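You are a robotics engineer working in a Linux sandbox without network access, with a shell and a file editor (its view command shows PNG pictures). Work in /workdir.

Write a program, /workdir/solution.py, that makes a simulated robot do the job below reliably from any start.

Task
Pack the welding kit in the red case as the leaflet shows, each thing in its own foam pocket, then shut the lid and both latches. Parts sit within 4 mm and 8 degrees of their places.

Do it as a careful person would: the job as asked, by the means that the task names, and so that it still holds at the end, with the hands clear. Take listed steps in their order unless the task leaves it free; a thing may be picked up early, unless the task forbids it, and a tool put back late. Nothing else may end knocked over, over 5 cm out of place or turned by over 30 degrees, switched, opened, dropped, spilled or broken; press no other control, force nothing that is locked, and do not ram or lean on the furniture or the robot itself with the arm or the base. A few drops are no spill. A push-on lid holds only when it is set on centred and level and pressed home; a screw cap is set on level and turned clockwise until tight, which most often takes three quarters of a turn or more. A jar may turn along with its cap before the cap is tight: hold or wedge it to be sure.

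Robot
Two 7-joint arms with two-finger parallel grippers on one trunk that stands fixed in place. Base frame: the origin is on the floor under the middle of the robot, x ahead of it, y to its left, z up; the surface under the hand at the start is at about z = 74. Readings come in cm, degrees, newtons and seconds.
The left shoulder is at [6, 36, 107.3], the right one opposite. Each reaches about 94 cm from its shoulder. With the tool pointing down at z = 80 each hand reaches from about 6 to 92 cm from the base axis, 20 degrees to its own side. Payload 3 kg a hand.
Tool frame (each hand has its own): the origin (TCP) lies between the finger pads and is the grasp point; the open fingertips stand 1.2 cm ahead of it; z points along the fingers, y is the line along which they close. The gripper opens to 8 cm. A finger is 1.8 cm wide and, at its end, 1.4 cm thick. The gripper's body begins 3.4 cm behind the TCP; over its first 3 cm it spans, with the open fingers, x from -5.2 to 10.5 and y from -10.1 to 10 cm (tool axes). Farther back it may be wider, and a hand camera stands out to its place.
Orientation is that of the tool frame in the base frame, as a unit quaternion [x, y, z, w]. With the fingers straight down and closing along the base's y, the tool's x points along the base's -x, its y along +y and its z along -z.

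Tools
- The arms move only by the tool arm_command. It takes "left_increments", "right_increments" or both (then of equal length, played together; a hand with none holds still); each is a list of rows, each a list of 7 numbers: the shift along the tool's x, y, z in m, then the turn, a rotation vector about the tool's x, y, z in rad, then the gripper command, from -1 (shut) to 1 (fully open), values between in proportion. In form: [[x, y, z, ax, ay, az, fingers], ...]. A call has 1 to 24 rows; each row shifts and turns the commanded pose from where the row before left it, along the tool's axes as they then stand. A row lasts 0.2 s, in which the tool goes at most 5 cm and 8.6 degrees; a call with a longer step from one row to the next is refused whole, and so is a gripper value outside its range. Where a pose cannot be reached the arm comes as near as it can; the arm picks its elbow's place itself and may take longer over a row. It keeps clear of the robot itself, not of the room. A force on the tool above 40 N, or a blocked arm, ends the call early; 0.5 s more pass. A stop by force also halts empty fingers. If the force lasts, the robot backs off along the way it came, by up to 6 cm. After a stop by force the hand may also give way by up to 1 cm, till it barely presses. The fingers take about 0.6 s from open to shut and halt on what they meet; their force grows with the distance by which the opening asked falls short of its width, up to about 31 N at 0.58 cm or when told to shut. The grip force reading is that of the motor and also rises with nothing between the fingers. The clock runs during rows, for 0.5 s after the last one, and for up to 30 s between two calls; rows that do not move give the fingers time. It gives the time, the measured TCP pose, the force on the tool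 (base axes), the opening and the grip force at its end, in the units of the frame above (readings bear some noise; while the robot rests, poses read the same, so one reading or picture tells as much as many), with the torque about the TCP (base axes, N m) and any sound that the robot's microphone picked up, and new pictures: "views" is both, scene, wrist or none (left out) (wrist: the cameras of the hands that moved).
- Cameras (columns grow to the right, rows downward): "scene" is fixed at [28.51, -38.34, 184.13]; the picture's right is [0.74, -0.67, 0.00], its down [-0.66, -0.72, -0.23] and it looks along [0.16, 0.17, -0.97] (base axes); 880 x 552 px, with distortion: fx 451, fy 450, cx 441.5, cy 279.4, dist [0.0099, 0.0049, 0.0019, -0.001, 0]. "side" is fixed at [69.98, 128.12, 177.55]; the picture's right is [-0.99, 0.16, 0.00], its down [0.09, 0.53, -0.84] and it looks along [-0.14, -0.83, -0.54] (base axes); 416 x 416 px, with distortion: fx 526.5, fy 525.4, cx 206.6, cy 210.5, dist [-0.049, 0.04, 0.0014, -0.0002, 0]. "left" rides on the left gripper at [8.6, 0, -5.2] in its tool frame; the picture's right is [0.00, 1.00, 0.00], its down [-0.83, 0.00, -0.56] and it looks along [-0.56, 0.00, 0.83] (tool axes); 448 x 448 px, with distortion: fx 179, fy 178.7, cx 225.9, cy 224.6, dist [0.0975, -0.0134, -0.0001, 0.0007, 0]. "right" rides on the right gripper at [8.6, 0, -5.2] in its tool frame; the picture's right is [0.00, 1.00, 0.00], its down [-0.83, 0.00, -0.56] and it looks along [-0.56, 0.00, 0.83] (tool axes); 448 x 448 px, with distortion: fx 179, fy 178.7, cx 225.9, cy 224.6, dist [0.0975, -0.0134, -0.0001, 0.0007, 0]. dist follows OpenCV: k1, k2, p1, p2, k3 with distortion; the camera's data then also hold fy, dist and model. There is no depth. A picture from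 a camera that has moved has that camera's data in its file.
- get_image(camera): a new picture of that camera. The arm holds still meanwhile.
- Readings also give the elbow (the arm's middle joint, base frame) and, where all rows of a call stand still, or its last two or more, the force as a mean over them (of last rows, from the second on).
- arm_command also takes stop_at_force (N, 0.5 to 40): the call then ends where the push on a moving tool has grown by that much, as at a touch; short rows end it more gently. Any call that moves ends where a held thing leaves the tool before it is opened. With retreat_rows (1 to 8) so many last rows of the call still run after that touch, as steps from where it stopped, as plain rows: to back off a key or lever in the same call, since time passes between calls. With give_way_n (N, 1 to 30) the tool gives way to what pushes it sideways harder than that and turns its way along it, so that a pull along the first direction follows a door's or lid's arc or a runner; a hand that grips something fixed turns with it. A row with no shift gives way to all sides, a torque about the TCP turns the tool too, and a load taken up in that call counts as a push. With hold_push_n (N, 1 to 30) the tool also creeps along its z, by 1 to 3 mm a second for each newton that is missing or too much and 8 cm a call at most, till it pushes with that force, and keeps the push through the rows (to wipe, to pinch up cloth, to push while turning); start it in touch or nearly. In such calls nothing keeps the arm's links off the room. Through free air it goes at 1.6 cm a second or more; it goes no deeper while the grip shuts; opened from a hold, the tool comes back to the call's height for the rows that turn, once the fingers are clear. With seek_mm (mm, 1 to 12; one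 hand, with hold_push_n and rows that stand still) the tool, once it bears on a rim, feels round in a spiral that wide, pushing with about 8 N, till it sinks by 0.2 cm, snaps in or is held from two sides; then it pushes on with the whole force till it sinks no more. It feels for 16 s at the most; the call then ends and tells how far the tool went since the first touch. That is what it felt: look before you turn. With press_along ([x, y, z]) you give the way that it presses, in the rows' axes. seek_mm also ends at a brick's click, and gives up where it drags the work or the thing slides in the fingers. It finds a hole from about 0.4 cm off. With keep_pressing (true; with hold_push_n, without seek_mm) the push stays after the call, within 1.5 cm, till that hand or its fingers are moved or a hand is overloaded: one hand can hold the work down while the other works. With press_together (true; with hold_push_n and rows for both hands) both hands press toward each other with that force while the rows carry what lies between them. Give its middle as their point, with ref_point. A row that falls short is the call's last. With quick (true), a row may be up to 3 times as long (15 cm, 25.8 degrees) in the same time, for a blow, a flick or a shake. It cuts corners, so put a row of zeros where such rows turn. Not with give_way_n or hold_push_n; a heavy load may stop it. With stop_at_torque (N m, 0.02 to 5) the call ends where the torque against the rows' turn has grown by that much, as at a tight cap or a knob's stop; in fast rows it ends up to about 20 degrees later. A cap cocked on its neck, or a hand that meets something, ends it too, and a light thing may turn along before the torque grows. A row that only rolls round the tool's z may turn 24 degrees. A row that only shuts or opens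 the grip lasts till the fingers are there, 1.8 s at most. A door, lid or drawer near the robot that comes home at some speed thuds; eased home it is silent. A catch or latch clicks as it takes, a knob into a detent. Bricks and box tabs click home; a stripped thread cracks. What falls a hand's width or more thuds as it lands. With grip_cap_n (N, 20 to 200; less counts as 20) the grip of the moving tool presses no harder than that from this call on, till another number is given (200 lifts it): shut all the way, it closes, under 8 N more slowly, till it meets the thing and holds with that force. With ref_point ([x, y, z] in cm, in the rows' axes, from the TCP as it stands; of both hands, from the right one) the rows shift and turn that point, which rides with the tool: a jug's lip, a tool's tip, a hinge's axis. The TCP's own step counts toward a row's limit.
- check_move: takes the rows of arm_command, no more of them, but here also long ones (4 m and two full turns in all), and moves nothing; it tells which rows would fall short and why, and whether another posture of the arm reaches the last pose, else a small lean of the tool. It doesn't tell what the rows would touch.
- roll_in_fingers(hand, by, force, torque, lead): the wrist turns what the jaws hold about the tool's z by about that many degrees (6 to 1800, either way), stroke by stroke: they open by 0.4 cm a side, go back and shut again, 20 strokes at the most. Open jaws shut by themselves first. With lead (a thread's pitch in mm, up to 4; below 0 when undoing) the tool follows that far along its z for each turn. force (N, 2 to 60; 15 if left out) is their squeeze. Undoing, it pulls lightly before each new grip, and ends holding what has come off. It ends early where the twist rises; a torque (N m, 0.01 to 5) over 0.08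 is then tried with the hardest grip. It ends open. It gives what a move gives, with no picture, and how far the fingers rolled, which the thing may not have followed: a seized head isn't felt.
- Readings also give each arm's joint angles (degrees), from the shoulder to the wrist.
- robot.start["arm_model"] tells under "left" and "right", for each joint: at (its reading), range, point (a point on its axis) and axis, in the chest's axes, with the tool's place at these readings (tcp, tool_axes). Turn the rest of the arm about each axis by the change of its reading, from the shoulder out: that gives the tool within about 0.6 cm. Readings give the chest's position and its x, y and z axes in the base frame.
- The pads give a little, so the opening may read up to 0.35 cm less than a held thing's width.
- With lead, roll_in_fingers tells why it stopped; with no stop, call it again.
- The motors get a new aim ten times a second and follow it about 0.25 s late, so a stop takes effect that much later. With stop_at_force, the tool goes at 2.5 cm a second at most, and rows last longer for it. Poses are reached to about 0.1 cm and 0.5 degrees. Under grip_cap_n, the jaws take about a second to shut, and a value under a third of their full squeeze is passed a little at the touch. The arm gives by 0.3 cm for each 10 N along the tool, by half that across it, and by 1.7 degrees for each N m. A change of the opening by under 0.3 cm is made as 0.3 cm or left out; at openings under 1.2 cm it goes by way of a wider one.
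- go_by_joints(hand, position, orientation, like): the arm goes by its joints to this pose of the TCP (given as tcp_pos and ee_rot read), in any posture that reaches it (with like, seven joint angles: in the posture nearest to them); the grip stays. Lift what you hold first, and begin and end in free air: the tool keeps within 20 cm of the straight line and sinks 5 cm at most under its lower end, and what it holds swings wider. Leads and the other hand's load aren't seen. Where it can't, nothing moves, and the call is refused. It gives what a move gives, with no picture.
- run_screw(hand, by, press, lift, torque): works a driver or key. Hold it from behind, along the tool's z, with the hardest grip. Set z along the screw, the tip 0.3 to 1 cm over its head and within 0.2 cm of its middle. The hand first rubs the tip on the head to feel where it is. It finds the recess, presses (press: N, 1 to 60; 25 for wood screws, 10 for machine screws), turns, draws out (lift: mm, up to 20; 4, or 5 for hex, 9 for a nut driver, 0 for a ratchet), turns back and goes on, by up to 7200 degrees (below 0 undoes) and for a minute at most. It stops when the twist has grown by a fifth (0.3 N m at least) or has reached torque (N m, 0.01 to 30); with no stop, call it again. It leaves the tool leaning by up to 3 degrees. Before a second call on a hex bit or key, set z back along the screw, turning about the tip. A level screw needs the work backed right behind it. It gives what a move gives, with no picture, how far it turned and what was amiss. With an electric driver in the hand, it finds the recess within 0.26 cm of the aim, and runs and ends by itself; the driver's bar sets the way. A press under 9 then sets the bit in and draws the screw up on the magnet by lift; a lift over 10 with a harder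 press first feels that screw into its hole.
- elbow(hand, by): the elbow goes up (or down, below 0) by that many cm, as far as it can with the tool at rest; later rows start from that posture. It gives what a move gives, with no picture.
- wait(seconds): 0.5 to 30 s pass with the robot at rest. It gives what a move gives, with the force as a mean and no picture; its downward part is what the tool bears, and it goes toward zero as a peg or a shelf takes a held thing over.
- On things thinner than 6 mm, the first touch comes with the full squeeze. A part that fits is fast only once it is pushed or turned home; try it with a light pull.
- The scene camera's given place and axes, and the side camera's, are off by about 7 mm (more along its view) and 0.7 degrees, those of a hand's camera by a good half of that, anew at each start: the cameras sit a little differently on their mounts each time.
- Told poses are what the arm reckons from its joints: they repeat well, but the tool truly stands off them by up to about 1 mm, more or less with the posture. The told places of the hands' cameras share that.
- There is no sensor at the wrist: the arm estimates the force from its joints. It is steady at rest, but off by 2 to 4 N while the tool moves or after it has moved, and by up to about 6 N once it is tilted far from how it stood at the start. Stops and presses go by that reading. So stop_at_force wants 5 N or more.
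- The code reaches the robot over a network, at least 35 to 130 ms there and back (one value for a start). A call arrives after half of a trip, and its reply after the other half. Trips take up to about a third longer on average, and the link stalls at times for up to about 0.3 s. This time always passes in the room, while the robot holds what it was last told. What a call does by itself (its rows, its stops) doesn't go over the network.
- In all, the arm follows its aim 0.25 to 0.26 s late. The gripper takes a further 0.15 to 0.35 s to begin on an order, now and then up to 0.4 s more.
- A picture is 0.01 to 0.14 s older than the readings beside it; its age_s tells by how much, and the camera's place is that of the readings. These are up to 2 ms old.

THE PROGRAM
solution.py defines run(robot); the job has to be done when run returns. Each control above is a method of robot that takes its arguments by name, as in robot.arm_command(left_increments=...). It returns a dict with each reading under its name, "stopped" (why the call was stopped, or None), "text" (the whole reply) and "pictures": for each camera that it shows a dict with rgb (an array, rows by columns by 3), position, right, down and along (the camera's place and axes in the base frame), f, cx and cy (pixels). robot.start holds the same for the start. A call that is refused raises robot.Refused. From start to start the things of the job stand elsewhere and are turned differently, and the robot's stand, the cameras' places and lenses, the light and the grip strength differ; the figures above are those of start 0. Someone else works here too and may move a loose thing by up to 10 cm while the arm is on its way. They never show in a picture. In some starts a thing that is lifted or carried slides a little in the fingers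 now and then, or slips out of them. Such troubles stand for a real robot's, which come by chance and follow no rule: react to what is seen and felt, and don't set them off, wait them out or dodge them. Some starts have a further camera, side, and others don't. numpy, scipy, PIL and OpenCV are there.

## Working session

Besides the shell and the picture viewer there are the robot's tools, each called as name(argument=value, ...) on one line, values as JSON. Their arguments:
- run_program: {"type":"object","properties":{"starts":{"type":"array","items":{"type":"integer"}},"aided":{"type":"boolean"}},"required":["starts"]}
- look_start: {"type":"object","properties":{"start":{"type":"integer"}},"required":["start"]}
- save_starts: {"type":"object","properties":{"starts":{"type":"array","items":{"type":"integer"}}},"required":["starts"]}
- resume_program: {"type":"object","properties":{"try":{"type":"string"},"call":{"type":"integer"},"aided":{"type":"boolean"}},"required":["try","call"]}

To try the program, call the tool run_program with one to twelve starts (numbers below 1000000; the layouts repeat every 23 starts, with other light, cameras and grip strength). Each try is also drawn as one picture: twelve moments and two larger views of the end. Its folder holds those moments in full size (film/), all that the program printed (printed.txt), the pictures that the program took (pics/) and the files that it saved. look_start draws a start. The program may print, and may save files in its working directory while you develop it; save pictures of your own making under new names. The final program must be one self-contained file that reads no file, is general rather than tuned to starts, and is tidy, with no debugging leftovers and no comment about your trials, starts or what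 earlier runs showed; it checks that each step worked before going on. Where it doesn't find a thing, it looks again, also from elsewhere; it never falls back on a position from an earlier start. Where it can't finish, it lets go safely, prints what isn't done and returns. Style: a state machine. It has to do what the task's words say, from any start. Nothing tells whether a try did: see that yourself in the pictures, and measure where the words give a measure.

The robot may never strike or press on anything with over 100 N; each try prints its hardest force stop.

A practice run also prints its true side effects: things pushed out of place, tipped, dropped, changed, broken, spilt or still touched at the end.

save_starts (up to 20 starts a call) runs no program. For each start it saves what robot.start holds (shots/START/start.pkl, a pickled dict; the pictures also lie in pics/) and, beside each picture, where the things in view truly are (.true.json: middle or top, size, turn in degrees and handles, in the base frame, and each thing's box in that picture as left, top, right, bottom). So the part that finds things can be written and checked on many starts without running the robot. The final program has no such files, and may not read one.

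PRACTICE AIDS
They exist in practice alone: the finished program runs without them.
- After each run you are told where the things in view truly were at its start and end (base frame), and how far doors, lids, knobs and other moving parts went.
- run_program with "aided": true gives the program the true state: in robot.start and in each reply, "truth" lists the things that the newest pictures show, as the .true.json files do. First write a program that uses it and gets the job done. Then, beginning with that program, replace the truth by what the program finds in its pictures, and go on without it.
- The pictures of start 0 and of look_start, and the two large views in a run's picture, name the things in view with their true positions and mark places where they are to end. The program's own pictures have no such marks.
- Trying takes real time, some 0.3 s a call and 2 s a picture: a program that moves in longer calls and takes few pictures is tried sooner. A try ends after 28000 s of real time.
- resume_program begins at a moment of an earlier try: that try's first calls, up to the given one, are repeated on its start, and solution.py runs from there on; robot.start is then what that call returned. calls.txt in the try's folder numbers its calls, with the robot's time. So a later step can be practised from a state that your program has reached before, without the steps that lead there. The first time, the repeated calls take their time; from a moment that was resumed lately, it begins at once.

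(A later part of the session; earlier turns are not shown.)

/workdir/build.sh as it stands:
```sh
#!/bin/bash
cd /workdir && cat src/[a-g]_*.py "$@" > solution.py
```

```bash
cd /workdir; sed -n '330,$p' src/f_plan.py
```

```text
        bench, *solids = self.obstacles_now(arm)
        lowest = arm.hand_room(np.array([arm.aim, goal]), [bench], arm.opening, arm.load, 5).min()
        solids.append(bench.moved(shift(z=np.clip(lowest - 1.2, 0, 3.5))))
        return Router(arm, solids, self.scene.hazard, self.chance).route(goal)

    def retreat(self, arm):
        """The roomiest pose a little way up or back from where an arm has stopped."""
        back = -unit(arm.pose[:3, 2] * (1, 1, 0))
        poses = [shift(*(back * far + (0, 0, up))) @ arm.pose for far, up in ((0, 3), (2, 2), (3, 0), (0, 1), (0, 0))]
        return poses[arm.room(poses, self.obstacles_now(arm), arm.width, arm.load).argmax()]

    def viewpoint(self, arms, target, far, hold=None, facing=None, oblique=0.0):
        """An arm and a pose from which its camera sees a point from about so far and so oblique."""
        poses, costs = [], []
        for yaw, tilt, up, scale in itertools.product(range(0, 360, 30), (0, 20, -20), (0, 17, 34), (1, 1.35, 1.8)):
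            pose = tool((0, 0, 0), yaw) @ spin(y=tilt)
            way = (pose @ spin(y=up - CAMERA_SLANT))[:3, 2]
            poses.append(shift(*(target - way * far * scale - pose[:3, :3] @ CAMERA_AT)) @ pose)
            costs.append(abs(CAMERA_SLANT - up - tilt - oblique) + 0.6 * abs(tilt) + 0.2 * up + 60 * (scale - 1))
        best = (np.inf, None, None)
        for arm in arms:
            solids = self.obstacles(arm, hold, lid=self.scene.lid)
            totals = (np.array(costs) + 10 * self.jitter(len(costs)) + 0.3 * np.linalg.norm(target - arm.shoulder)
                      + [0.15 * apart(pose, arm.aim if facing is None else facing)[1] for pose in poses])
            for batch in np.array_split(np.argsort(totals), 9):
                rooms = arm.room([poses[k] for k in batch], solids, FULL_OPENING)
                good = [k for k, room in zip(batch, rooms) if room > 1.2 and poses[k][2, 3] > BENCH_HEIGHT + 6
                        and not hidden(solids, carry(poses[k], CAMERA_AT), target[None] + (0, 0, 1), 0, 0.75).any()]
                if good:
                    best = min(best, (totals[good[0]], arm, poses[good[0]]), key=lambda option: option[0])
                    break
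        if best[1] is None:
            raise NoWay("no camera gets a view of that place")
        return best[1:]

    def insertions(self, arm, options, pocket, margin=0.1, without=None):
        """For each grasp: the cost of packing with it, and the part's frame in the pocket's as it is let go."""
        kind = pocket.kind
        solids = self.obstacles(arm, None, without)
        turns = [spin(z=yaw) for yaw in np.arange(0, 360, kind.repeat or 15)]
        seats = np.array([[self.scene.case @ pocket.pose @ turn @ grasp.after for turn in turns] for grasp in options])
        seats, same = np.unique(np.round(seats.reshape(-1, 4, 4), 6) + 0.0, axis=0, return_inverse=True)
        openings = np.zeros(len(seats))
        openings[same.ravel()] = np.repeat([grasp.width + self.RELEASE for grasp in options], len(turns))
        costs, heights = np.full(len(seats), np.inf), np.zeros(len(seats))
        untried = arm.room(shift(z=kind.depth + self.PLACE_HOVER) @ seats, solids, openings) > margin + 0.4
        for height in np.arange(0, kind.depth - margin - 0.1, 0.1):
            if untried.any():
                rooms = arm.room(shift(z=height) @ seats[untried], solids, openings[untried], enough=0.3)
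                costs[untried] = np.where(rooms > margin / 2, 4 * height + 5 * (0.3 - rooms), np.inf)
                heights[untried] = height
                untried &= np.isinf(costs)
        costs += self.jitter(len(seats)) + [0.004 * apart(seat, tool(seat[:3, 3]))[1] for seat in seats]
        return [(costs[row].min(), shift(z=heights[row][costs[row].argmin()]) @ turns[costs[row].argmin()])
                for row in same.reshape(len(options), -1)]

    def pickups(self, arm, kind, options, pose, solids):
        """For each grasp: the cost of taking a part at a pose with it, and how wide to open for that."""
        ways = np.array([grasp.way(pose) for grasp in options])
        ways = np.concatenate([ways, (ways[:, 1:2] + ways[:, 2:]) / 2], 1)
        spans, margins = np.array([(grasp.span, 0.1 if grasp.plain else 0.03) for grasp in options]).T
        costs, openings = np.full(len(ways), np.inf), np.zeros(len(ways))
        free = np.clip(kind.skin.clearance(solids, pose[None], 1)[0] - 0.05, -0.3, 0.2)
        needed = (-np.inf if has_fallen(pose) else free, free, free, free)
        for play in (1.2, 0.6):
            chosen = np.flatnonzero(np.isinf(costs) & (spans + play <= FULL_OPENING))
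            least = np.full(len(ways), 0.4)
            for stage, extra in enumerate((0, 0, 0.5, 0)):
                rooms = arm.room(ways[chosen, stage], solids, spans[chosen] + play, enough=0.4 + extra)
                carried = ways[chosen, stage] @ np.reshape([inverse(options[k].after) for k in chosen], (-1, 4, 4))
                least[chosen] = np.minimum(least[chosen], rooms - extra)
                chosen = chosen[(rooms > margins[chosen]) & (kind.skin.clearance(solids, carried, 0.3) > needed[stage])]
            costs[chosen] = [options[k].cost + 8 * (0.4 - least[k]) + 2 * (1.2 - play) for k in chosen]
            openings[chosen] = spans[chosen] + play
        for k in np.flatnonzero(np.isfinite(costs)):
            at = ways[k, 0]
            costs[k] += 0.004 * apart(at, tool(at[:3, 3]))[1] + 0.04 * np.linalg.norm(at[:3, 3] - arm.shoulder)
        return costs + self.jitter(len(ways)), openings

    def picks(self, part, options, holds, pose=None):
        """The ways to take a part with these grasps while the lid is held so, each with its cost."""
        result = []
        for hold in filter(None, holds) if self.scene.behind_lid(part) else holds:
            for arm in [self.other(hold.arm)] if hold else self.arms:
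                solids, enough = self.obstacles(arm, hold, part), len(result) + 30
                for batch in (options[first:first + 800] for first in range(0, len(options), 800)):
                    if len(result) < enough:
                        costs, openings = self.pickups(arm, part.kind, batch, part.pose if pose is None else pose, solids)
                        result += [(costs[k], Pick(arm, part, batch[k], openings[k], hold))
                                   for k in np.flatnonzero(np.isfinite(costs))]
        return sorted(result, key=lambda way: way[0])

    def direct_pick(self, part, pocket):
        """The best pick after which the part can go straight into its pocket."""
        ways, totals = self.picks(part, plain_grasps(part.kind), [None]), []
        for arm in self.arms:
            own = [(cost, pick) for cost, pick in ways if pick.arm is arm]
            if own:
                packings = self.insertions(arm, [pick.grasp for _, pick in own], pocket)
                totals += [(cost + more, pick) for (cost, pick), (more, _) in zip(own, packings) if np.isfinite(more)]
        return replace(min(totals, key=lambda way: way[0])[1], direct=True) if totals else None

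    def holds(self, hold):
        """The lid as it is now, left open, and held by any other arm."""
        others = [other for other in self.lid_holds() if not hold or other.arm is not hold.arm]
        return [hold] + [None] * bool(hold) + others

    def staged_pick(self, part, holds):
        """The best pick after which the part can be set down where it is easy to take."""
        ways = self.picks(part, grasps_of(part), holds)
        ways.sort(key=lambda way: way[0] + 3 * (way[1].hold is not holds[0]))
        for _, pick in ways[:3] + ways[3::len(ways) // 4 + 1]:
            if self.resting_place(pick.arm, pick.grasp.load(part.kind), part.pose, pick.hold, part) is not None:
                return pick
        return None

    def pull(self, part, holds):
        """The shortest way to draw a part along the bench to where it can be picked."""
        kind = part.kind
        starts = self.picks(part, presses(kind), holds) if kind.tops else []
        options = list({pick.grasp: None for _, pick in starts})
        around = self.scene.fixtures(LID_OPEN)[1:] + self.scene.things(part)
        for length in (4, 7, 10) if starts else ():
            ways = []
            for yaw in kind.pulls:
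                step = (part.pose @ spin(z=yaw))[:3, 0] * length
                poses = np.array([shift(*step * share) @ part.pose for share in np.linspace(0, 1, length + 1)])
                rooms = kind.skin.clearance(around, poses, 0.5)
                if rooms.min() > rooms[0] - 0.1 and self.scene.on_bench(poses[-1]):
                    ends = {(pick.arm, pick.hold, pick.grasp): cost for cost, pick in self.picks(part, options, holds, poses[-1])}
                    drags = [(cost + ends[pick.arm, pick.hold, pick.grasp], pick) for cost, pick in starts
                             if (pick.arm, pick.hold, pick.grasp) in ends]
                    after = drags and self.picks(part, grasps(kind), holds, poses[-1])
                    if len(after) > 3:
                        cost, pick = min(drags, key=lambda way: way[0])
                        ways.append((cost + 2 * after[3][0], replace(pick, opening=0, pull=step)))
            if ways:
                return min(ways, key=lambda way: way[0])[1]
        return None

    def pick(self, part, pocket, hold=None):
        """The best way to get a part: straight into its pocket, else by a resting place, else by a pull."""
        if part.fallen:
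            return self.staged_pick(part, self.holds(hold))
        return (self.direct_pick(part, pocket) or self.staged_pick(part, self.holds(hold))
                or self.pull(part, self.holds(hold)))

    def fetch(self, hold):
        """While the lid is held low: a pick of any part that cannot be taken with the lid open."""
        parts = [part for part in self.scene.loose if part.kind.grips and not part.staged
                 and carry(inverse(self.scene.case), part.pose[:3, 3])[0] > HINGE[0]]
        parts.sort(key=lambda part: (not part.views, KIT.index(part.kind)))
        return next(filter(None, (self.staged_pick(part, [hold]) for part in parts
                                  if not self.picks(part, grasps_of(part), [None]))), None)

    def clear_up(self, part, hold):
        """A pick that takes a near neighbour of a part away."""
        gaps = {other: distance(other.solids, carry(part.pose, part.kind.shell)).min()
                for other in self.scene.loose if other is not part and other.kind.grips}
        near = sorted((other for other in gaps if gaps[other] < 5), key=gaps.get)
        return next(filter(None, (self.staged_pick(other, self.holds(hold)) for other in near)), None)

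    def spots(self, arm, load, up, near, hold=None, without=None):
        """Frames on the bench in which the load can be let go with its direction up turned up, the best first."""
        scene, kind = self.scene, load.kind
        spots = plane_points(scene.bench, np.arange(-18, 25, 2.0), np.arange(-42, 48, 2.0), -FOAM_HEIGHT).reshape(-1, 3)
        things = scene.fixtures(LID_OPEN)[1:] + scene.things(without)
        spots = spots[distance(things, spots + (0, 0, 1.5)) > 3]
        turns = np.array([spin(z=yaw) @ kind.laid(np.eye(4), up) for yaw in range(0, 360, 15 if kind.repeat else 45)])
        poses = (np.array([shift(x, y) for x, y, _ in spots]).reshape(-1, 1, 4, 4) @ turns).reshape(-1, 4, 4)
        bounds = moved(scene.bench, [box(-40, -20.6, -60, 150, -5, 5), box(10, 48, -27, 27, -5, 5), box(-40, 48, 46, 90, -5, 5)])
        rooms = Skin(cloud(kind.solids, 1.5), 3).clearance(things + bounds, poses, 4 if up[2] > 0.99 else 7)
        costs = (0.04 * np.linalg.norm((poses - near)[:, :3, 3], axis=1) - rooms + self.jitter(len(poses))
                 + 0.2 * np.maximum(carry(inverse(scene.bench), poses[:, :3, 3])[:, 0] - 13, 0))
        poses = poses[[k for k in np.argsort(costs) if rooms[k] > 1.0]]
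        solids = self.obstacles(arm, hold, without)
        for first in range(0, len(poses), 200):
            batch = poses[first:first + 200]
            batch = batch[arm.room(batch @ inverse(load.pose), solids, load.width + 1.2) > 0.1]
            yield from (pose for pose in batch[::len(batch) // 5 + 1]
                        if np.isfinite(self.pickups(arm, kind, [held(load)], pose, solids)[0][0]))

    def resting_place(self, arm, load, near, hold=None, without=None):
        """A frame in which the load can be let go, to be packed from there or else turned further upright."""
        kind, later = load.kind, self.scene.fixtures(LID_OPEN) + self.scene.things(without)
        for _, regrasps, up in rests(load)[:1]:
            if regrasps:
                next_grasps = dict.fromkeys(self.arms, tumbled_grasps(
                    kind, kind.settled(kind.laid(np.eye(4), up)), regrasps - 1)[:100])
            else:
                pocket, options = next(pocket for pocket in self.scene.empty_pockets() if pocket.kind is kind), plain_grasps(kind)
                next_grasps = {hand: [grasp for grasp, (cost, _) in zip(options, self.insertions(hand, options, pocket, 0.12, without))
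                                      if np.isfinite(cost)] for hand in self.arms}
            for pose in self.spots(arm, load, up, near, hold, without):
                if any(np.isfinite(self.pickups(hand, kind, choice, kind.settled(pose), later)[0]).sum() > 1
                       for hand, choice in next_grasps.items() if choice):
                    return pose
        return None

    def any_place(self, arm):
        """A frame in which an arm can let go of its load, whatever is to follow."""
        for _, _, up in rests(arm.load):
            for pose in self.spots(arm, arm.load, up, arm.pose):
                return pose
        raise NoWay(f"there is no place to set the {arm.load.kind.name} down")

    def lid_holds(self, lows=(12, 20, 30)):
        """For each arm that can, its best way of taking the lid down to one of these angles."""
        scene, holds = self.scene, []
        for arm in self.arms:
            choices = itertools.product(lows, LATCHES, (0, -15, 15, 30), (-10, -25, -40, -55))
            others = scene.things() + self.other(arm).solids(self.other(arm).parking)
            for low, latch, *tilts in sorted(choices, key=lambda c: (
                    2 * c[0] - 1.5 * c[1] * np.sign(arm.shoulder[1]) + 0.4 * abs(c[2]) + 0.2 * abs(c[3]))):
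                hold = LidHold(arm, latch, tuple(tilts), low)
                stages = hold.swing(LID_OPEN, low, 0, 25) + hold.swing(low, LID_OPEN, 0, 25)[1:]
                poses = [hold.pose(scene.case, *stage) for stage in stages]
                around = [poses[end] @ shift(z=-4) for end in (0, -1)] + (hold.unfolding(scene.case) if low else [])
                if arm.postures(poses + around)[1].all() and all(
                        arm.room(pose, scene.fixtures(angle, []) + others, 5)[0] > 0.3
                        for pose, (angle, _) in zip(poses, stages)):
                    holds.append(hold)
                    break
        return holds

    def shutting_hold(self):
        holds = self.lid_holds((0,))
        if not holds:
            raise NoWay("no arm can take the lid all the way down")
        return holds[int(self.whim) % len(holds)]

    def touch(self, pocket):
        """An arm, a pose and an opening with which the fingertips rest on top of a packed part."""
        kind, seat = pocket.kind, level(self.scene.case, FOAM_TOP) @ self.scene.packed[pocket]
        grip = kind.grips[0]
        top, opening = kind.tops[0] if kind.tops else (0, 0, kind.height), max(0.0, grip.width - 2)
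        poses = np.array([seat @ frame(top, (0, 0, yaw)) @ tilted_tool(tilt, 0.05)[0]
                          for tilt in TILTS[:9] for yaw in grip.yaws])
        ways = []
        for arm in self.arms:
            solids = self.obstacles(arm, None, pocket)
            good = np.all([arm.room(shift(z=up) @ poses, solids, opening) > 0.05 for up in (0, 4)], axis=0)
            ways += [(slant(pose) + 0.1 * apart(pose, arm.aim)[0], arm, pose) for pose in poses[good]]
        if not ways:
            raise NoWay(f"the packed {kind.name} cannot be touched")
        return *min(ways, key=lambda way: way[0])[1:], opening

    def latch_push(self, latch):
        """An arm and the poses through which its shut fingertips fold a latch down, leaning as they must."""
        corners = np.array([(x, y, FINGERTIP) for x in (-0.9, 0.9) for y in (-1.4, 1.4)])
        angles, leans = np.array([-50, *range(-10, 91, 10)]), np.array([-15, -9, -4, 3, 10, 18, 26, 34])

        def pose(angle, hand, radius):
            tips = carry(hand, corners)
            lead = tips @ (1, 0, -1)
            point = np.add((-12.9, latch, 3.1), carry(spin(y=-angle), (-radius, 0, 0.15)))
            return self.scene.case @ shift(*(point - tips[lead > lead.max() - 0.1].mean(0))) @ hand

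        for radius, aside in itertools.product((2.8, 2.4), (0, 14, 21, 27, 33, 39)):
            ways = []
            for arm, yaw, side in itertools.product(self.arms, (0, 180, -15, 15, 165, 195), {aside, -aside}):
                hand = tool((0, 0, 0), yaw, (side, 0, 0))
                poses = np.array([[pose(angle, spin(y=lean) @ hand, radius) for lean in leans] for angle in angles])
                solids = self.scene.fixtures(0, []) + self.other(arm).solids(self.other(arm).parking)
                good = (arm.room(poses, solids, 0).reshape(poses.shape[:2]) > 0.05) & (leans < 87 - angles[:, None])
                chosen = good.argmax(1)
                arc = list(poses[np.arange(len(angles)), chosen])
                if good.any(1).all() and np.ptp(arm.postures(arc)[0][:, 6]) < 120:
                    ways.append((leans[chosen].max() + abs((yaw + 90) % 180 - 90) + 0.01 * yaw + 9 * self.jitter(1)[0], arm, arc))
            if ways:
                return min(ways, key=lambda way: way[0])[1:]
        raise NoWay("no arm reaches the latch")
```

```bash
cd /workdir/tmp; python - <<'E'
import cv2,glob,numpy as np,pickle,json
ims=[]
for s in (25,27,31,32,34,39,40,41,44,45):
    f=sorted(glob.glob(f'/workdir/runs/026_start{s}/film/*'))[-1]; im=cv2.imread(f)
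    red=(im[...,2].astype(int)-im[...,1]>70)&(im[...,2].astype(int)-im[...,0]>70)
    n,lab,st,c=cv2.connectedComponentsWithStats(red.astype(np.uint8)); k=1+st[1:,4].argmax(); x,y=c[k].astype(int)
    im=cv2.copyMakeBorder(im,80,80,80,80,0)[y+10:y+150,x+10:x+150]; im=cv2.resize(im,None,fx=2,fy=2,interpolation=cv2.INTER_CUBIC); cv2.putText(im,str(s),(5,20),0,.7,(0,255,255),2); ims.append(im)
cv2.imwrite('o.png',np.vstack([np.hstack(ims[:5]),np.hstack(ims[5:])]))
E
tail -n 14 ../runs/026_start40/debug.txt | cut -c1-170
```

```text
   #211 check 0.90 n130 d[-0.03  0.02 -0.04] r[ 1.2  1.1 -0.3] z74.94 t2
   #211 check 0.88 n152 d[ 0.01  0.05 -0.02] r[-0.3  0.3  0.2] z75.46 t0
   #211 check 0.93 n95 d[-0.01  0.01 -0.01] r[0.8 0.6 0. ] z75.17 t1
   #211 check 0.89 n84 d[ 0.04  0.01 -0.02] r[0.6 0.5 0. ] z75.16 t1
   #211 check 0.57 n151 d[-0.05  0.06 -0.11] r[ 3.4  0.1 -0.7] z75.34 t3
[2094s cpu315 call1028] SHUT 
   #212 case 0.73 n754 d[ 0.04 -0.02  0.  ] r[-0.  0.  0.] z76.18 t0
   gap -0.06972303401826707
[2129s cpu316 call1041] LATCH 
      call1048 arm_command ['heard: click'] None
[2152s cpu317 call1051] LATCH 
      call1060 arm_command ['heard: click'] None
The kit is packed, the lid shut and both latches closed.
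mounts [(array([ 0.27,  0.19, -0.17]), array([-0.02, -0.14,  0.  ])), (array([ 0.07,  0.27, -0.07]), array([-0.35,  0.16, -0.12]))]
```

View /workdir/tmp/o.png

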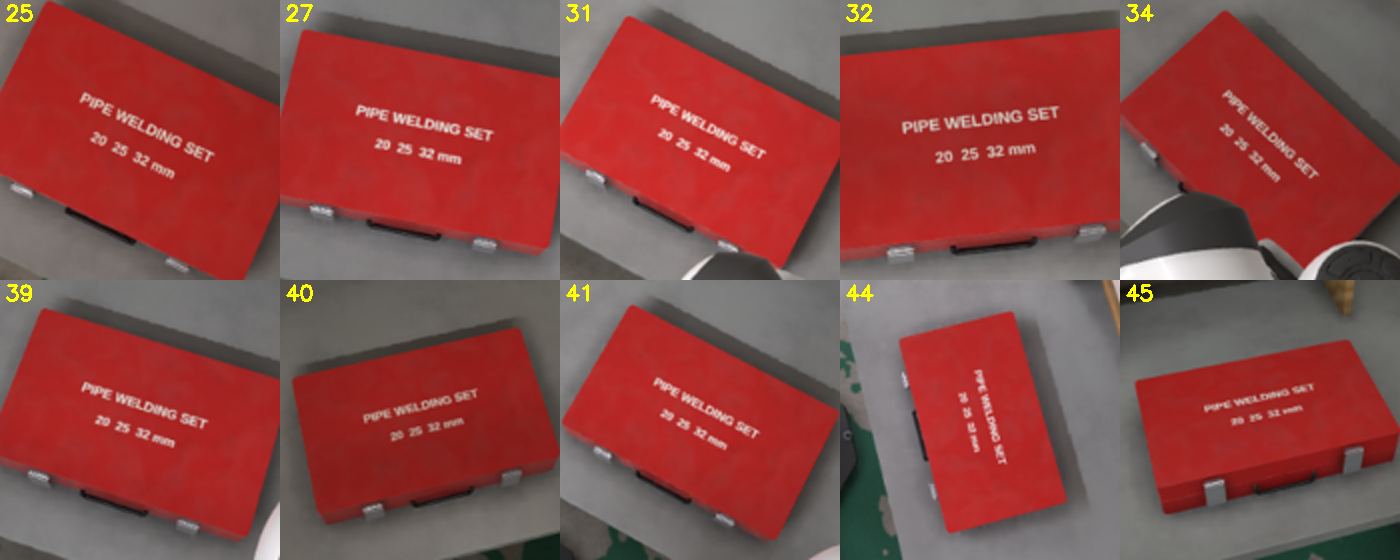

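```bash
cd /workdir; ./build.sh dev/debug.py
```

```text
(no output)
```

run_program(starts=[46,47,49,51,53,56,58,59,60,61,65,66], aided=true)

```text
start 46: the program ran to its end; ended at 1703 s after 863 calls; force stops 0; side effects: none; picture: runs/027_start46/film.png
truly, at the start (base frame, cm): finished welder with tied flex middle [44.7, -55.5, 76.9], turned 179.0 degrees; small cup die middle [54.6, 12.8, 75.5], turned -18.0 degrees; small nose die middle [27.8, 17.7, 75.7], turned 135.0 degrees; medium cup die middle [68.0, 7.4, 75.6], turned 143.0 degrees; medium nose die middle [30.3, 6.5, 75.8], turned 162.0 degrees; large cup die middle [65.6, 23.5, 75.7], turned -96.0 degrees; large nose die middle [37.2, 8.1, 75.9], turned -159.0 degrees; die bolt middle [28.9, -8.3, 75.6], turned -85.0 degrees; die bolt middle [32.8, 21.6, 75.6], turned -173.0 degrees; die bolt middle [49.8, 12.8, 75.6], turned 63.0 degrees; white trial coupler middle [46.3, 22.7, 75.7], turned -27.0 degrees; white trial coupler middle [49.1, 6.4, 75.7], turned -142.0 degrees; blue stand foot middle [58.5, 5.4, 75.1], turned -30.0 degrees; blue stand foot middle [62.9, -3.8, 75.1], turned -110.0 degrees; yellow tape measure middle [31.0, -43.3, 75.3], turned -111.0 degrees; pipe marker middle [51.0, -45.2, 74.7], turned 112.0 degrees
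truly, at the end (base frame, cm): finished welder with tied flex middle [52.1, -15.7, 77.5], turned -90.0 degrees; small cup die middle [43.3, -3.2, 76.1], turned 42.0 degrees; small nose die middle [37.9, -3.2, 76.3], turned 150.0 degrees; medium cup die middle [43.3, -8.6, 76.2], turned -157.0 degrees; medium nose die middle [38.0, -8.6, 76.4], turned 162.0 degrees; large cup die middle [43.3, -14.7, 76.3], turned -126.0 degrees; large nose die middle [37.9, -14.7, 76.5], turned -161.0 degrees; die bolt middle [48.8, -34.2, 76.2], turned -22.0 degrees; die bolt middle [48.7, -32.0, 76.2], turned -118.0 degrees; die bolt middle [48.7, -36.3, 76.2], turned 153.0 degrees; white trial coupler middle [49.5, -6.9, 76.3], turned -102.0 degrees; white trial coupler middle [49.6, -3.1, 76.3], turned -81.0 degrees; blue stand foot middle [37.7, -27.3, 76.3], turned -90.0 degrees; blue stand foot middle [44.5, -27.4, 76.3], turned -90.0 degrees; yellow tape measure middle [54.2, -34.1, 76.3], turned -92.0 degrees; pipe marker middle [40.9, -20.0, 76.2], turned -89.0 degrees

start 47: the program ran to its end; ended at 1465 s after 738 calls; force stops 0; side effects: none; picture: runs/027_start47/film.png
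truly, at the start (base frame, cm): finished welder with tied flex middle [51.2, -54.1, 76.9], turned -179.0 degrees; small cup die middle [39.2, 5.1, 75.5], turned -100.0 degrees; small nose die middle [45.3, 25.3, 75.7], turned -116.0 degrees; medium cup die middle [80.5, -8.3, 75.6], turned 89.0 degrees; medium nose die middle [39.4, -11.1, 75.8], turned 161.0 degrees; large cup die middle [54.5, 22.0, 75.7], turned -88.0 degrees; large nose die middle [38.3, -22.7, 75.9], turned 95.0 degrees; die bolt middle [53.4, 4.9, 75.6], turned -126.0 degrees; die bolt middle [45.6, 14.8, 75.6], turned -59.0 degrees; die bolt middle [63.6, 13.9, 75.6], turned 100.0 degrees; white trial coupler middle [39.5, 14.8, 75.7], turned 151.0 degrees; white trial coupler middle [48.2, 8.6, 75.7], turned -121.0 degrees; blue stand foot middle [65.3, 25.1, 75.1], turned -167.0 degrees; blue stand foot middle [82.8, -27.9, 75.1], turned 106.0 degrees; yellow tape measure middle [46.0, -43.1, 75.3], turned -81.0 degrees; pipe marker middle [60.8, -42.9, 74.7], turned -101.0 degrees
truly, at the end (base frame, cm): finished welder with tied flex middle [62.1, -15.7, 77.5], turned -90.0 degrees; small cup die middle [53.3, -3.3, 76.1], turned -40.0 degrees; small nose die middle [48.0, -3.3, 76.3], turned -116.0 degrees; medium cup die middle [53.3, -8.7, 76.2], turned -1.0 degrees; medium nose die middle [47.9, -8.6, 76.4], turned 161.0 degrees; large cup die middle [53.3, -14.8, 76.3], turned -88.0 degrees; large nose die middle [47.9, -14.7, 76.5], turned 95.0 degrees; die bolt middle [58.8, -32.0, 76.2], turned -126.0 degrees; die bolt middle [58.7, -34.1, 76.2], turned 1.0 degrees; die bolt middle [58.7, -36.4, 76.2], turned -171.0 degrees; white trial coupler middle [59.5, -6.9, 76.3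], turned 76.0 degrees; white trial coupler middle [59.5, -3.1, 76.3], turned 149.0 degrees; blue stand foot middle [54.5, -27.3, 76.3], turned 91.0 degrees; yellow tape measure middle [64.1, -34.0, 76.3], turned -91.0 degrees; pipe marker middle [50.9, -20.1, 76.2], turned -90.0 degrees; orange die key middle [51.2, -30.2, 76.2], turned -90.0 degrees

start 49: the program ran to its end; ended at 2075 s after 1027 calls; force stops 0; side effects: none; picture: runs/027_start49/film.png
truly, at the start (base frame, cm): finished welder with tied flex middle [52.7, -43.5, 76.9], turned 179.0 degrees; small cup die middle [46.9, 14.0, 75.5], turned 14.0 degrees; small nose die middle [66.7, 33.5, 75.7], turned 105.0 degrees; medium cup die middle [74.8, 11.7, 75.6], turned 4.0 degrees; medium nose die middle [42.6, 22.8, 75.8], turned 168.0 degrees; large cup die middle [53.3, 23.4, 75.7], turned -93.0 degrees; large nose die middle [38.7, -4.2, 75.9], turned 127.0 degrees; die bolt middle [48.0, 24.0, 75.6], turned -86.0 degrees; die bolt middle [64.1, 15.0, 75.6], turned 23.0 degrees; die bolt middle [49.8, 42.1, 75.6], turned 146.0 degrees; white trial coupler middle [80.8, 17.1, 75.7], turned -172.0 degrees; white trial coupler middle [73.9, 24.9, 75.7], turned -43.0 degrees; blue stand foot middle [84.6, -3.8, 75.1], turned -74.0 degrees; blue stand foot middle [46.8, 35.2, 75.1], turned -163.0 degrees; yellow tape measure middle [84.0, -22.5, 75.3], turned -50.0 degrees; pipe marker middle [51.2, -34.5, 74.7], turned -96.0 degrees
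truly, at the end (base frame, cm): finished welder with tied flex middle [62.0, -5.7, 77.5], turned -90.0 degrees; small cup die middle [53.3, 6.7, 76.1], turned -90.0 degrees; small nose die middle [47.8, 6.7, 76.3], turned 105.0 degrees; medium cup die middle [53.3, 1.4, 76.2], turned 124.0 degrees; medium nose die middle [47.8, 1.4, 76.4], turned 168.0 degrees; large cup die middle [53.3, -4.7, 76.3], turned -93.0 degrees; large nose die middle [47.9, -4.7, 76.5], turned 127.0 degrees; die bolt middle [58.8, -21.8, 76.2], turned -86.0 degrees; die bolt middle [58.6, -26.2, 76.2], turned -67.0 degrees; die bolt middle [58.7, -24.0, 76.2], turned 82.0 degrees; white trial coupler middle [59.5, 3.1, 76.3], turned 8.0 degrees; white trial coupler middle [59.5, 6.9, 76.3], turned -133.0 degrees; blue stand foot middle [54.6, -17.3, 76.3], turned 90.0 degrees; blue stand foot middle [47.8, -17.3, 76.3], turned 90.0 degrees; yellow tape measure middle [64.2, -24.0, 76.3], turned -90.0 degrees; pipe marker middle [50.8, -10.0, 76.2], turned -90.0 degrees

start 51: the program ran to its end; ended at 1401 s after 719 calls; force stops 0; side effects: none; picture: runs/027_start51/film.png
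truly, at the start (base frame, cm): finished welder with tied flex middle [42.9, -43.0, 76.9], turned 180.0 degrees; small cup die middle [28.3, 4.0, 75.5], turned -32.0 degrees; small nose die middle [35.2, 16.5, 75.7], turned -155.0 degrees; medium cup die middle [52.2, 24.0, 75.6], turned 24.0 degrees; medium nose die middle [53.9, 17.0, 75.8], turned 155.0 degrees; large cup die middle [39.7, 23.1, 75.7], turned -109.0 degrees; large nose die middle [68.6, 26.1, 75.9], turned 161.0 degrees; die bolt middle [30.6, 28.1, 75.6], turned -33.0 degrees; die bolt middle [36.9, 37.6, 75.6], turned -172.0 degrees; die bolt middle [30.5, 19.5, 75.6], turned 98.0 degrees; white trial coupler middle [61.8, 24.0, 75.7], turned 60.0 degrees; white trial coupler middle [42.5, 13.7, 75.7], turned -9.0 degrees; blue stand foot middle [65.9, 8.5, 75.1], turned -6.0 degrees; blue stand foot middle [49.2, 30.3, 75.1], turned -162.0 degrees; yellow tape measure middle [30.3, -33.3, 75.3], turned 71.0 degrees; pipe marker middle [73.0, -18.2, 74.7], turned -145.0 degrees
truly, at the end (base frame, cm): finished welder with tied flex middle [52.1, -5.6, 77.5], turned -90.0 degrees; small cup die middle [43.3, 6.7, 76.1], turned -92.0 degrees; small nose die middle [37.9, 6.7, 76.3], turned -155.0 degrees; medium cup die middle [43.3, 1.3, 76.2], turned -6.0 degrees; medium nose die middle [38.0, 1.4, 76.4], turned 156.0 degrees; large cup die middle [43.4, -4.8, 76.3], turned -108.0 degrees; large nose die middle [37.9, -4.8, 76.5], turned 176.0 degrees; die bolt middle [48.8, -26.3, 76.2], turned -123.0 degrees; die bolt middle [48.8, -24.0, 76.2], turned -111.0 degrees; die bolt middle [48.8, -21.8, 76.2], turned 99.0 degrees; white trial coupler middle [49.5, 6.9, 76.3], turned -29.0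 degrees; white trial coupler middle [49.5, 3.1, 76.3], turned -53.0 degrees; blue stand foot middle [44.7, -17.4, 76.3], turned 90.0 degrees; blue stand foot middle [37.9, -17.5, 76.3], turned 90.0 degrees; yellow tape measure middle [54.3, -24.1, 76.3], turned -92.0 degrees; pipe marker middle [41.0, -10.2, 76.2], turned -90.0 degrees

start 53: the program ran to its end; ended at 2499 s after 842 calls; force stops 0; side effects: none; picture: runs/027_start53/film.png
truly, at the start (base frame, cm): finished welder with tied flex middle [54.2, -43.8, 76.9], turned 169.0 degrees; small cup die middle [40.2, 13.9, 75.5], turned -103.0 degrees; small nose die middle [46.9, 32.9, 75.7], turned -173.0 degrees; medium cup die middle [54.4, 29.4, 75.6], turned 123.0 degrees; medium nose die middle [49.2, 22.9, 75.8], turned -80.0 degrees; large cup die middle [65.3, 3.3, 75.7], turned 9.0 degrees; large nose die middle [50.5, 15.8, 75.9], turned -59.0 degrees; die bolt middle [30.5, 15.7, 75.6], turned -13.0 degrees; die bolt middle [57.8, 12.6, 75.6], turned 167.0 degrees; die bolt middle [41.9, 32.4, 75.6], turned 68.0 degrees; white trial coupler middle [69.9, 22.3, 75.7], turned -95.0 degrees; white trial coupler middle [30.1, 33.2, 75.7], turned 66.0 degrees; blue stand foot middle [56.7, 40.0, 75.1], turned -77.0 degrees; blue stand foot middle [59.8, 18.3, 75.1], turned 163.0 degrees; yellow tape measure middle [33.8, -38.9, 75.3], turned -141.0 degrees; orange die key middle [66.6, -17.2, 74.8], turned 133.0 degrees
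truly, at the end (base frame, cm): finished welder with tied flex middle [52.0, -5.7, 77.5], turned -90.0 degrees; small cup die middle [43.2, 6.7, 76.1], turned 152.0 degrees; small nose die middle [37.9, 6.7, 76.3], turned -172.0 degrees; medium cup die middle [43.3, 1.5, 76.2], turned 93.0 degrees; medium nose die middle [37.8, 1.4, 76.4], turned -80.0 degrees; large cup die middle [43.2, -4.6, 76.3], turned 174.0 degrees; large nose die middle [37.8, -4.6, 76.5], turned -59.0 degrees; die bolt middle [48.6, -21.9, 76.2], turned -13.0 degrees; die bolt middle [48.7, -26.3, 76.2], turned 152.0 degrees; die bolt middle [48.7, -24.1, 76.2], turned 8.0 degrees; white trial coupler middle [49.4, 7.0, 76.3], turned -155.0 degrees; white trial coupler middle [49.5, 3.2, 76.3], turned 156.0 degrees; blue stand foot middle [56.7, 40.0, 75.1], turned -77.0 degrees; blue stand foot middle [59.8, 18.3, 75.1], turned 163.0 degrees; yellow tape measure middle [54.1, -24.0, 76.3], turned -92.0 degrees; orange die key middle [67.5, 28.2, 74.8], turned -165.0 degrees

start 56: the program ran to its end; ended at 2021 s after 940 calls; force stops 0; side effects: none; picture: runs/027_start56/film.png
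truly, at the start (base frame, cm): finished welder with tied flex middle [53.0, -39.5, 76.9], turned -161.0 degrees; small cup die middle [61.9, 16.6, 75.5], turned 166.0 degrees; small nose die middle [38.2, 11.3, 75.7], turned 155.0 degrees; medium cup die middle [42.6, 35.6, 75.6], turned -133.0 degrees; medium nose die middle [73.8, 9.4, 75.8], turned 26.0 degrees; large cup die middle [55.5, 21.7, 75.7], turned 79.0 degrees; large nose die middle [58.1, 29.2, 75.9], turned 138.0 degrees; die bolt middle [55.8, 15.8, 75.6], turned -58.0 degrees; die bolt middle [70.1, 20.8, 75.6], turned 36.0 degrees; die bolt middle [44.7, 41.0, 75.6], turned -173.0 degrees; white trial coupler middle [40.0, 28.8, 75.7], turned 13.0 degrees; white trial coupler middle [71.7, 32.2, 75.7], turned 149.0 degrees; blue stand foot middle [82.6, 6.1, 75.1], turned -28.0 degrees; blue stand foot middle [41.4, 22.1, 75.1], turned -14.0 degrees; yellow tape measure middle [77.6, -42.6, 75.3], turned 117.0 degrees; pipe marker middle [84.7, -25.4, 74.7], turned -125.0 degrees
truly, at the end (base frame, cm): finished welder with tied flex middle [62.0, -5.7, 77.5], turned -90.0 degrees; small cup die middle [53.3, 6.6, 76.1], turned 106.0 degrees; small nose die middle [48.0, 6.7, 76.3], turned 155.0 degrees; medium cup die middle [53.3, 1.4, 76.2], turned -103.0 degrees; medium nose die middle [47.9, 1.4, 76.4], turned 72.0 degrees; large cup die middle [53.3, -4.7, 76.3], turned 109.0 degrees; large nose die middle [47.9, -4.7, 76.5], turned 138.0 degrees; die bolt middle [58.8, -24.0, 76.2], turned 6.0 degrees; die bolt middle [58.6, -26.3, 76.2], turned 97.0 degrees; white trial coupler middle [59.5, 3.0, 76.3], turned -77.0 degrees; white trial coupler middle [59.5, 6.8, 76.3], turned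 179.0 degrees; blue stand foot middle [54.5, -17.4, 76.3], turned -90.0 degrees; blue stand foot middle [47.7, -17.4, 76.3], turned 90.0 degrees; yellow tape measure middle [64.1, -24.1, 76.3], turned -90.0 degrees; pipe marker middle [50.9, -10.1, 76.2], turned 90.0 degrees; orange die key middle [51.1, -20.3, 76.2], turned -90.0 degrees

start 58: the program ran to its end; ended at 1536 s after 801 calls; force stops 0; side effects: none; picture: runs/027_start58/film.png
truly, at the start (base frame, cm): finished welder with tied flex middle [47.9, -45.1, 76.9], turned 177.0 degrees; small cup die middle [46.1, 17.6, 75.5], turned -43.0 degrees; small nose die middle [46.6, 26.8, 75.7], turned -76.0 degrees; medium cup die middle [65.9, 2.7, 75.6], turned -102.0 degrees; medium nose die middle [29.5, 14.8, 75.8], turned -57.0 degrees; large cup die middle [28.2, -3.0, 75.7], turned -119.0 degrees; large nose die middle [29.5, 22.9, 75.9], turned -77.0 degrees; die bolt middle [39.8, 15.6, 75.6], turned -143.0 degrees; die bolt middle [51.1, 26.7, 75.6], turned -108.0 degrees; die bolt middle [29.2, 33.2, 75.6], turned 171.0 degrees; white trial coupler middle [68.3, 37.3, 75.7], turned -166.0 degrees; white trial coupler middle [54.0, 34.5, 75.7], turned 6.0 degrees; blue stand foot middle [54.6, 19.6, 75.1], turned 117.0 degrees; blue stand foot middle [63.2, 27.4, 75.1], turned -97.0 degrees; pipe marker middle [55.5, -32.8, 74.7], turned -103.0 degrees; orange die key middle [70.3, -12.8, 74.8], turned -133.0 degrees
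truly, at the end (base frame, cm): finished welder with tied flex middle [52.0, -5.7, 77.5], turned -90.0 degrees; small cup die middle [43.3, 6.7, 76.1], turned 17.0 degrees; small nose die middle [37.9, 6.7, 76.3], turned -76.0 degrees; medium cup die middle [43.3, 1.4, 76.2], turned -42.0 degrees; medium nose die middle [37.9, 1.3, 76.4], turned -57.0 degrees; large cup die middle [43.3, -4.7, 76.3], turned -149.0 degrees; large nose die middle [37.9, -4.8, 76.5], turned -77.0 degrees; die bolt middle [48.7, -26.2, 76.2], turned 127.0 degrees; die bolt middle [48.7, -24.1, 76.2], turned -167.0 degrees; die bolt middle [48.8, -21.8, 76.2], turned 171.0 degrees; white trial coupler middle [49.5, 6.9, 76.3], turned -165.0 degrees; white trial coupler middle [49.5, 3.2, 76.3], turned -84.0 degrees; blue stand foot middle [44.5, -17.3, 76.3], turned 90.0 degrees; blue stand foot middle [37.8, -17.4, 76.3], turned 90.0 degrees; yellow tape measure middle [54.2, -24.0, 76.3], turned -89.0 degrees; pipe marker middle [40.9, -10.0, 76.2], turned -90.0 degrees

start 59: the program ran to its end; ended at 979 s after 436 calls; force stops 0; side effects: none; picture: runs/027_start59/film.png
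truly, at the start (base frame, cm): finished welder with tied flex middle [48.9, -65.1, 76.9], turned -177.0 degrees; small cup die middle [75.8, -10.5, 75.5], turned -20.0 degrees; small nose die middle [29.7, -26.2, 75.7], turned 5.0 degrees; medium cup die middle [32.8, -4.3, 75.6], turned -84.0 degrees; medium nose die middle [48.5, 7.7, 75.8], turned 152.0 degrees; large cup die middle [41.3, 15.8, 75.7], turned -170.0 degrees; large nose die middle [76.4, 1.0, 75.9], turned 70.0 degrees; die bolt middle [42.1, 4.8, 75.6], turned 133.0 degrees; die bolt middle [41.7, -5.5, 75.6], turned 20.0 degrees; die bolt middle [28.3, 4.8, 75.6], turned 25.0 degrees; white trial coupler middle [66.5, -6.0, 75.7], turned 158.0 degrees; white trial coupler middle [67.9, 5.3, 75.7], turned -48.0 degrees; blue stand foot middle [52.2, -1.9, 75.1], turned -131.0 degrees; blue stand foot middle [74.2, -28.1, 75.1], turned 59.0 degrees; yellow tape measure middle [42.4, -54.5, 75.3], turned -101.0 degrees; pipe marker middle [72.4, -43.7, 74.7], turned -161.0 degrees
truly, at the end (base frame, cm): finished welder with tied flex middle [52.1, -25.7, 77.5], turned -90.0 degrees; small nose die middle [29.7, -26.2, 75.7], turned 5.0 degrees; medium cup die middle [32.8, -4.3, 75.6], turned -84.0 degrees; medium nose die middle [48.5, 7.7, 75.8], turned 152.0 degrees; large cup die middle [41.3, 15.8, 75.7], turned -170.0 degrees; large nose die middle [76.4, 1.0, 75.9], turned 70.0 degrees; die bolt middle [42.1, 4.8, 75.6], turned 133.0 degrees; die bolt middle [41.7, -5.5, 75.6], turned 20.0 degrees; die bolt middle [28.3, 4.8, 75.6], turned 25.0 degrees; white trial coupler middle [66.5, -6.0, 75.7], turned 158.0 degrees; white trial coupler middle [67.9, 5.3, 75.7], turned -48.0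 degrees; blue stand foot middle [52.2, -1.9, 75.1], turned -131.0 degrees; blue stand foot middle [58.4, 7.0, 75.1], turned 120.0 degrees; yellow tape measure middle [42.4, -54.5, 75.3], turned -101.0 degrees; pipe marker middle [54.5, -65.0, 74.7], turned -150.0 degrees; orange die key middle [71.5, -57.3, 74.8], turned 180.0 degrees

start 60: the program ran to its end; ended at 2182 s after 1118 calls; force stops 0; side effects: none; picture: runs/027_start60/film.png
truly, at the start (base frame, cm): finished welder with tied flex middle [42.9, -43.0, 76.9], turned 180.0 degrees; small cup die middle [53.2, 34.4, 75.5], turned 162.0 degrees; small nose die middle [42.7, 21.1, 75.7], turned -29.0 degrees; medium cup die middle [51.3, 26.7, 75.6], turned 0.0 degrees; medium nose die middle [29.1, -2.1, 75.8], turned -15.0 degrees; large cup die middle [27.2, 35.8, 75.7], turned 61.0 degrees; large nose die middle [33.0, 15.2, 75.9], turned 96.0 degrees; die bolt middle [34.5, 36.4, 75.6], turned -80.0 degrees; die bolt middle [53.9, 21.4, 75.6], turned -146.0 degrees; die bolt middle [57.2, 13.6, 75.6], turned 53.0 degrees; white trial coupler middle [29.5, 28.6, 75.7], turned -88.0 degrees; white trial coupler middle [33.4, 23.5, 75.7], turned 46.0 degrees; blue stand foot middle [74.8, 7.8, 75.1], turned 130.0 degrees; blue stand foot middle [43.9, 13.4, 75.1], turned -173.0 degrees; yellow tape measure middle [32.3, -33.1, 75.3], turned 89.0 degrees; pipe marker middle [42.8, -31.4, 74.7], turned -84.0 degrees
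truly, at the end (base frame, cm): finished welder with tied flex middle [52.2, -5.5, 77.5], turned -90.0 degrees; small cup die middle [43.4, 6.9, 76.1], turned 88.0 degrees; small nose die middle [38.0, 6.8, 76.3], turned -30.0 degrees; medium cup die middle [43.4, 1.5, 76.2], turned 4.0 degrees; medium nose die middle [38.0, 1.4, 76.4], turned -15.0 degrees; large cup die middle [43.4, -4.6, 76.3], turned 31.0 degrees; large nose die middle [38.0, -4.6, 76.5], turned 96.0 degrees; die bolt middle [48.8, -23.8, 76.2], turned -21.0 degrees; die bolt middle [48.8, -21.7, 76.2], turned -146.0 degrees; die bolt middle [48.9, -26.2, 76.2], turned -54.0 degrees; white trial coupler middle [49.6, 3.3, 76.3], turned 2.0 degrees; white trial coupler middle [49.6, 7.1, 76.3], turned -43.0 degrees; blue stand foot middle [37.8, -17.4, 76.3], turned -90.0 degrees; blue stand foot middle [44.7, -17.3, 76.3], turned 90.0 degrees; yellow tape measure middle [54.3, -23.9, 76.3], turned -91.0 degrees; pipe marker middle [41.0, -10.0, 76.2], turned -89.0 degrees

start 61: the program ran to its end; ended at 1472 s after 760 calls; force stops 0; side effects: none; picture: runs/027_start61/film.png
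truly, at the start (base frame, cm): finished welder with tied flex middle [56.2, -37.4, 76.9], turned 175.0 degrees; small cup die middle [38.8, 29.2, 75.5], turned -155.0 degrees; small nose die middle [73.3, 35.1, 75.7], turned 24.0 degrees; medium cup die middle [64.0, 26.8, 75.6], turned -45.0 degrees; medium nose die middle [74.2, 19.9, 75.8], turned -83.0 degrees; large cup die middle [56.2, 18.3, 75.7], turned -59.0 degrees; large nose die middle [48.6, 14.2, 75.9], turned 0.0 degrees; die bolt middle [40.8, 36.2, 75.6], turned 144.0 degrees; die bolt middle [49.8, 41.3, 75.6], turned -102.0 degrees; die bolt middle [62.0, 34.6, 75.6], turned -129.0 degrees; white trial coupler middle [39.6, 20.2, 75.7], turned -10.0 degrees; white trial coupler middle [46.9, 35.1, 75.7], turned 171.0 degrees; blue stand foot middle [65.0, 19.1, 75.1], turned 37.0 degrees; blue stand foot middle [84.6, 4.9, 75.1], turned -80.0 degrees; yellow tape measure middle [38.9, 1.2, 75.3], turned 71.0 degrees; pipe marker middle [38.7, -14.0, 74.7], turned -12.0 degrees
truly, at the end (base frame, cm): finished welder with tied flex middle [62.2, -5.6, 77.5], turned -90.0 degrees; small cup die middle [53.4, 6.8, 76.1], turned -95.0 degrees; small nose die middle [47.9, 6.8, 76.3], turned 99.0 degrees; medium cup die middle [53.4, 1.5, 76.2], turned -95.0 degrees; medium nose die middle [47.9, 1.5, 76.4], turned -38.0 degrees; large cup die middle [53.4, -4.6, 76.3], turned -89.0 degrees; large nose die middle [48.1, -4.6, 76.5], turned -1.0 degrees; die bolt middle [58.8, -24.1, 76.2], turned -156.0 degrees; die bolt middle [58.8, -21.8, 76.2], turned -103.0 degrees; die bolt middle [58.9, -26.2, 76.2], turned 141.0 degrees; white trial coupler middle [59.6, 3.1, 76.3], turned -100.0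 degrees; white trial coupler middle [59.6, 7.0, 76.3], turned 81.0 degrees; blue stand foot middle [47.9, -17.3, 76.3], turned -90.0 degrees; blue stand foot middle [54.6, -16.7, 76.8], turned 90.0 degrees; yellow tape measure middle [64.3, -24.0, 76.3], turned -91.0 degrees; pipe marker middle [51.0, -10.0, 76.2], turned -90.0 degrees

start 65: the program ran to its end; ended at 2097 s after 999 calls; force stops 0; side effects: none; picture: runs/027_start65/film.png
truly, at the start (base frame, cm): finished welder with tied flex middle [51.2, -49.4, 76.9], turned 176.0 degrees; small cup die middle [55.3, 29.3, 75.5], turned 89.0 degrees; small nose die middle [34.8, -11.0, 75.7], turned -53.0 degrees; medium cup die middle [37.5, 14.6, 75.6], turned -12.0 degrees; medium nose die middle [52.2, 22.3, 75.8], turned 30.0 degrees; large cup die middle [57.3, 12.7, 75.7], turned -78.0 degrees; large nose die middle [36.5, 29.3, 75.9], turned 80.0 degrees; die bolt middle [63.9, 14.3, 75.6], turned -82.0 degrees; die bolt middle [36.0, -6.4, 75.6], turned 91.0 degrees; die bolt middle [76.3, 10.8, 75.6], turned 38.0 degrees; white trial coupler middle [44.2, 17.5, 75.7], turned 32.0 degrees; white trial coupler middle [67.9, 7.3, 75.7], turned -154.0 degrees; blue stand foot middle [68.8, 25.6, 75.1], turned 175.0 degrees; blue stand foot middle [75.3, -4.9, 75.1], turned 0.0 degrees; yellow tape measure middle [35.9, -38.8, 75.3], turned -82.0 degrees; pipe marker middle [75.6, -25.8, 74.7], turned 6.0 degrees
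truly, at the end (base frame, cm): finished welder with tied flex middle [57.3, -10.8, 77.5], turned -90.0 degrees; small cup die middle [48.5, 1.6, 76.1], turned 143.0 degrees; small nose die middle [43.1, 1.7, 76.3], turned -54.0 degrees; medium cup die middle [48.5, -3.7, 76.2], turned -15.0 degrees; medium nose die middle [43.1, -3.7, 76.4], turned 31.0 degrees; large cup die middle [48.5, -9.7, 76.3], turned -76.0 degrees; large nose die middle [43.1, -9.8, 76.5], turned 79.0 degrees; die bolt middle [53.9, -29.1, 76.2], turned -7.0 degrees; die bolt middle [53.9, -31.3, 76.2], turned -179.0 degrees; die bolt middle [54.0, -26.9, 76.2], turned -60.0 degrees; white trial coupler middle [54.7, 1.9, 76.3], turned -58.0 degrees; white trial coupler middle [54.8, -2.0, 76.3], turned 26.0 degrees; blue stand foot middle [42.9, -22.4, 76.3], turned 90.0 degrees; blue stand foot middle [49.7, -22.4, 76.3], turned -90.0 degrees; yellow tape measure middle [59.4, -29.0, 76.3], turned -90.0 degrees; pipe marker middle [46.1, -15.1, 76.2], turned -90.0 degrees

start 66: the program ran to its end; ended at 1610 s after 838 calls; force stops 0; side effects: none; picture: runs/027_start66/film.png
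truly, at the start (base frame, cm): finished welder with tied flex middle [37.6, -69.6, 76.9], turned 180.0 degrees; small cup die middle [39.1, -9.3, 75.5], turned 16.0 degrees; small nose die middle [39.8, 11.0, 75.7], turned 77.0 degrees; medium cup die middle [62.6, -18.2, 75.6], turned 80.0 degrees; medium nose die middle [33.3, -4.0, 75.8], turned -79.0 degrees; large cup die middle [43.0, -0.8, 75.7], turned 146.0 degrees; large nose die middle [21.5, 4.3, 75.9], turned 72.0 degrees; die bolt middle [27.2, -11.1, 75.6], turned -123.0 degrees; die bolt middle [24.3, -36.0, 75.6], turned -66.0 degrees; die bolt middle [28.2, -1.3, 75.6], turned 139.0 degrees; white trial coupler middle [22.9, -15.1, 75.7], turned -114.0 degrees; white trial coupler middle [56.0, 0.7, 75.7], turned -25.0 degrees; blue stand foot middle [67.1, -3.5, 75.1], turned -113.0 degrees; blue stand foot middle [62.5, -27.5, 75.1], turned -148.0 degrees; yellow tape measure middle [23.5, -50.1, 75.3], turned 8.0 degrees; pipe marker middle [66.5, -46.4, 74.7], turned -20.0 degrees
truly, at the end (base frame, cm): finished welder with tied flex middle [47.4, -30.6, 77.5], turned -89.0 degrees; small cup die middle [38.4, -18.4, 76.1], turned -43.0 degrees; small nose die middle [33.0, -18.6, 76.3], turned 79.0 degrees; medium cup die middle [38.6, -23.7, 76.2], turned 51.0 degrees; medium nose die middle [33.1, -23.9, 76.4], turned -78.0 degrees; large cup die middle [38.7, -29.8, 76.3], turned 117.0 degrees; large nose die middle [33.3, -30.0, 76.5], turned 73.0 degrees; die bolt middle [44.4, -47.0, 76.2], turned -121.0 degrees; die bolt middle [44.5, -49.1, 76.2], turned -50.0 degrees; die bolt middle [44.5, -51.2, 76.2], turned 52.0 degrees; white trial coupler middle [44.7, -21.9, 76.3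], turned 157.0 degrees; white trial coupler middle [44.6, -18.2, 76.3], turned -113.0 degrees; blue stand foot middle [33.3, -42.6, 76.3], turned 91.0 degrees; blue stand foot middle [40.2, -42.5, 76.3], turned 91.0 degrees; yellow tape measure middle [49.9, -49.0, 76.3], turned -90.0 degrees; pipe marker middle [36.3, -35.2, 76.2], turned -89.0 degrees
```

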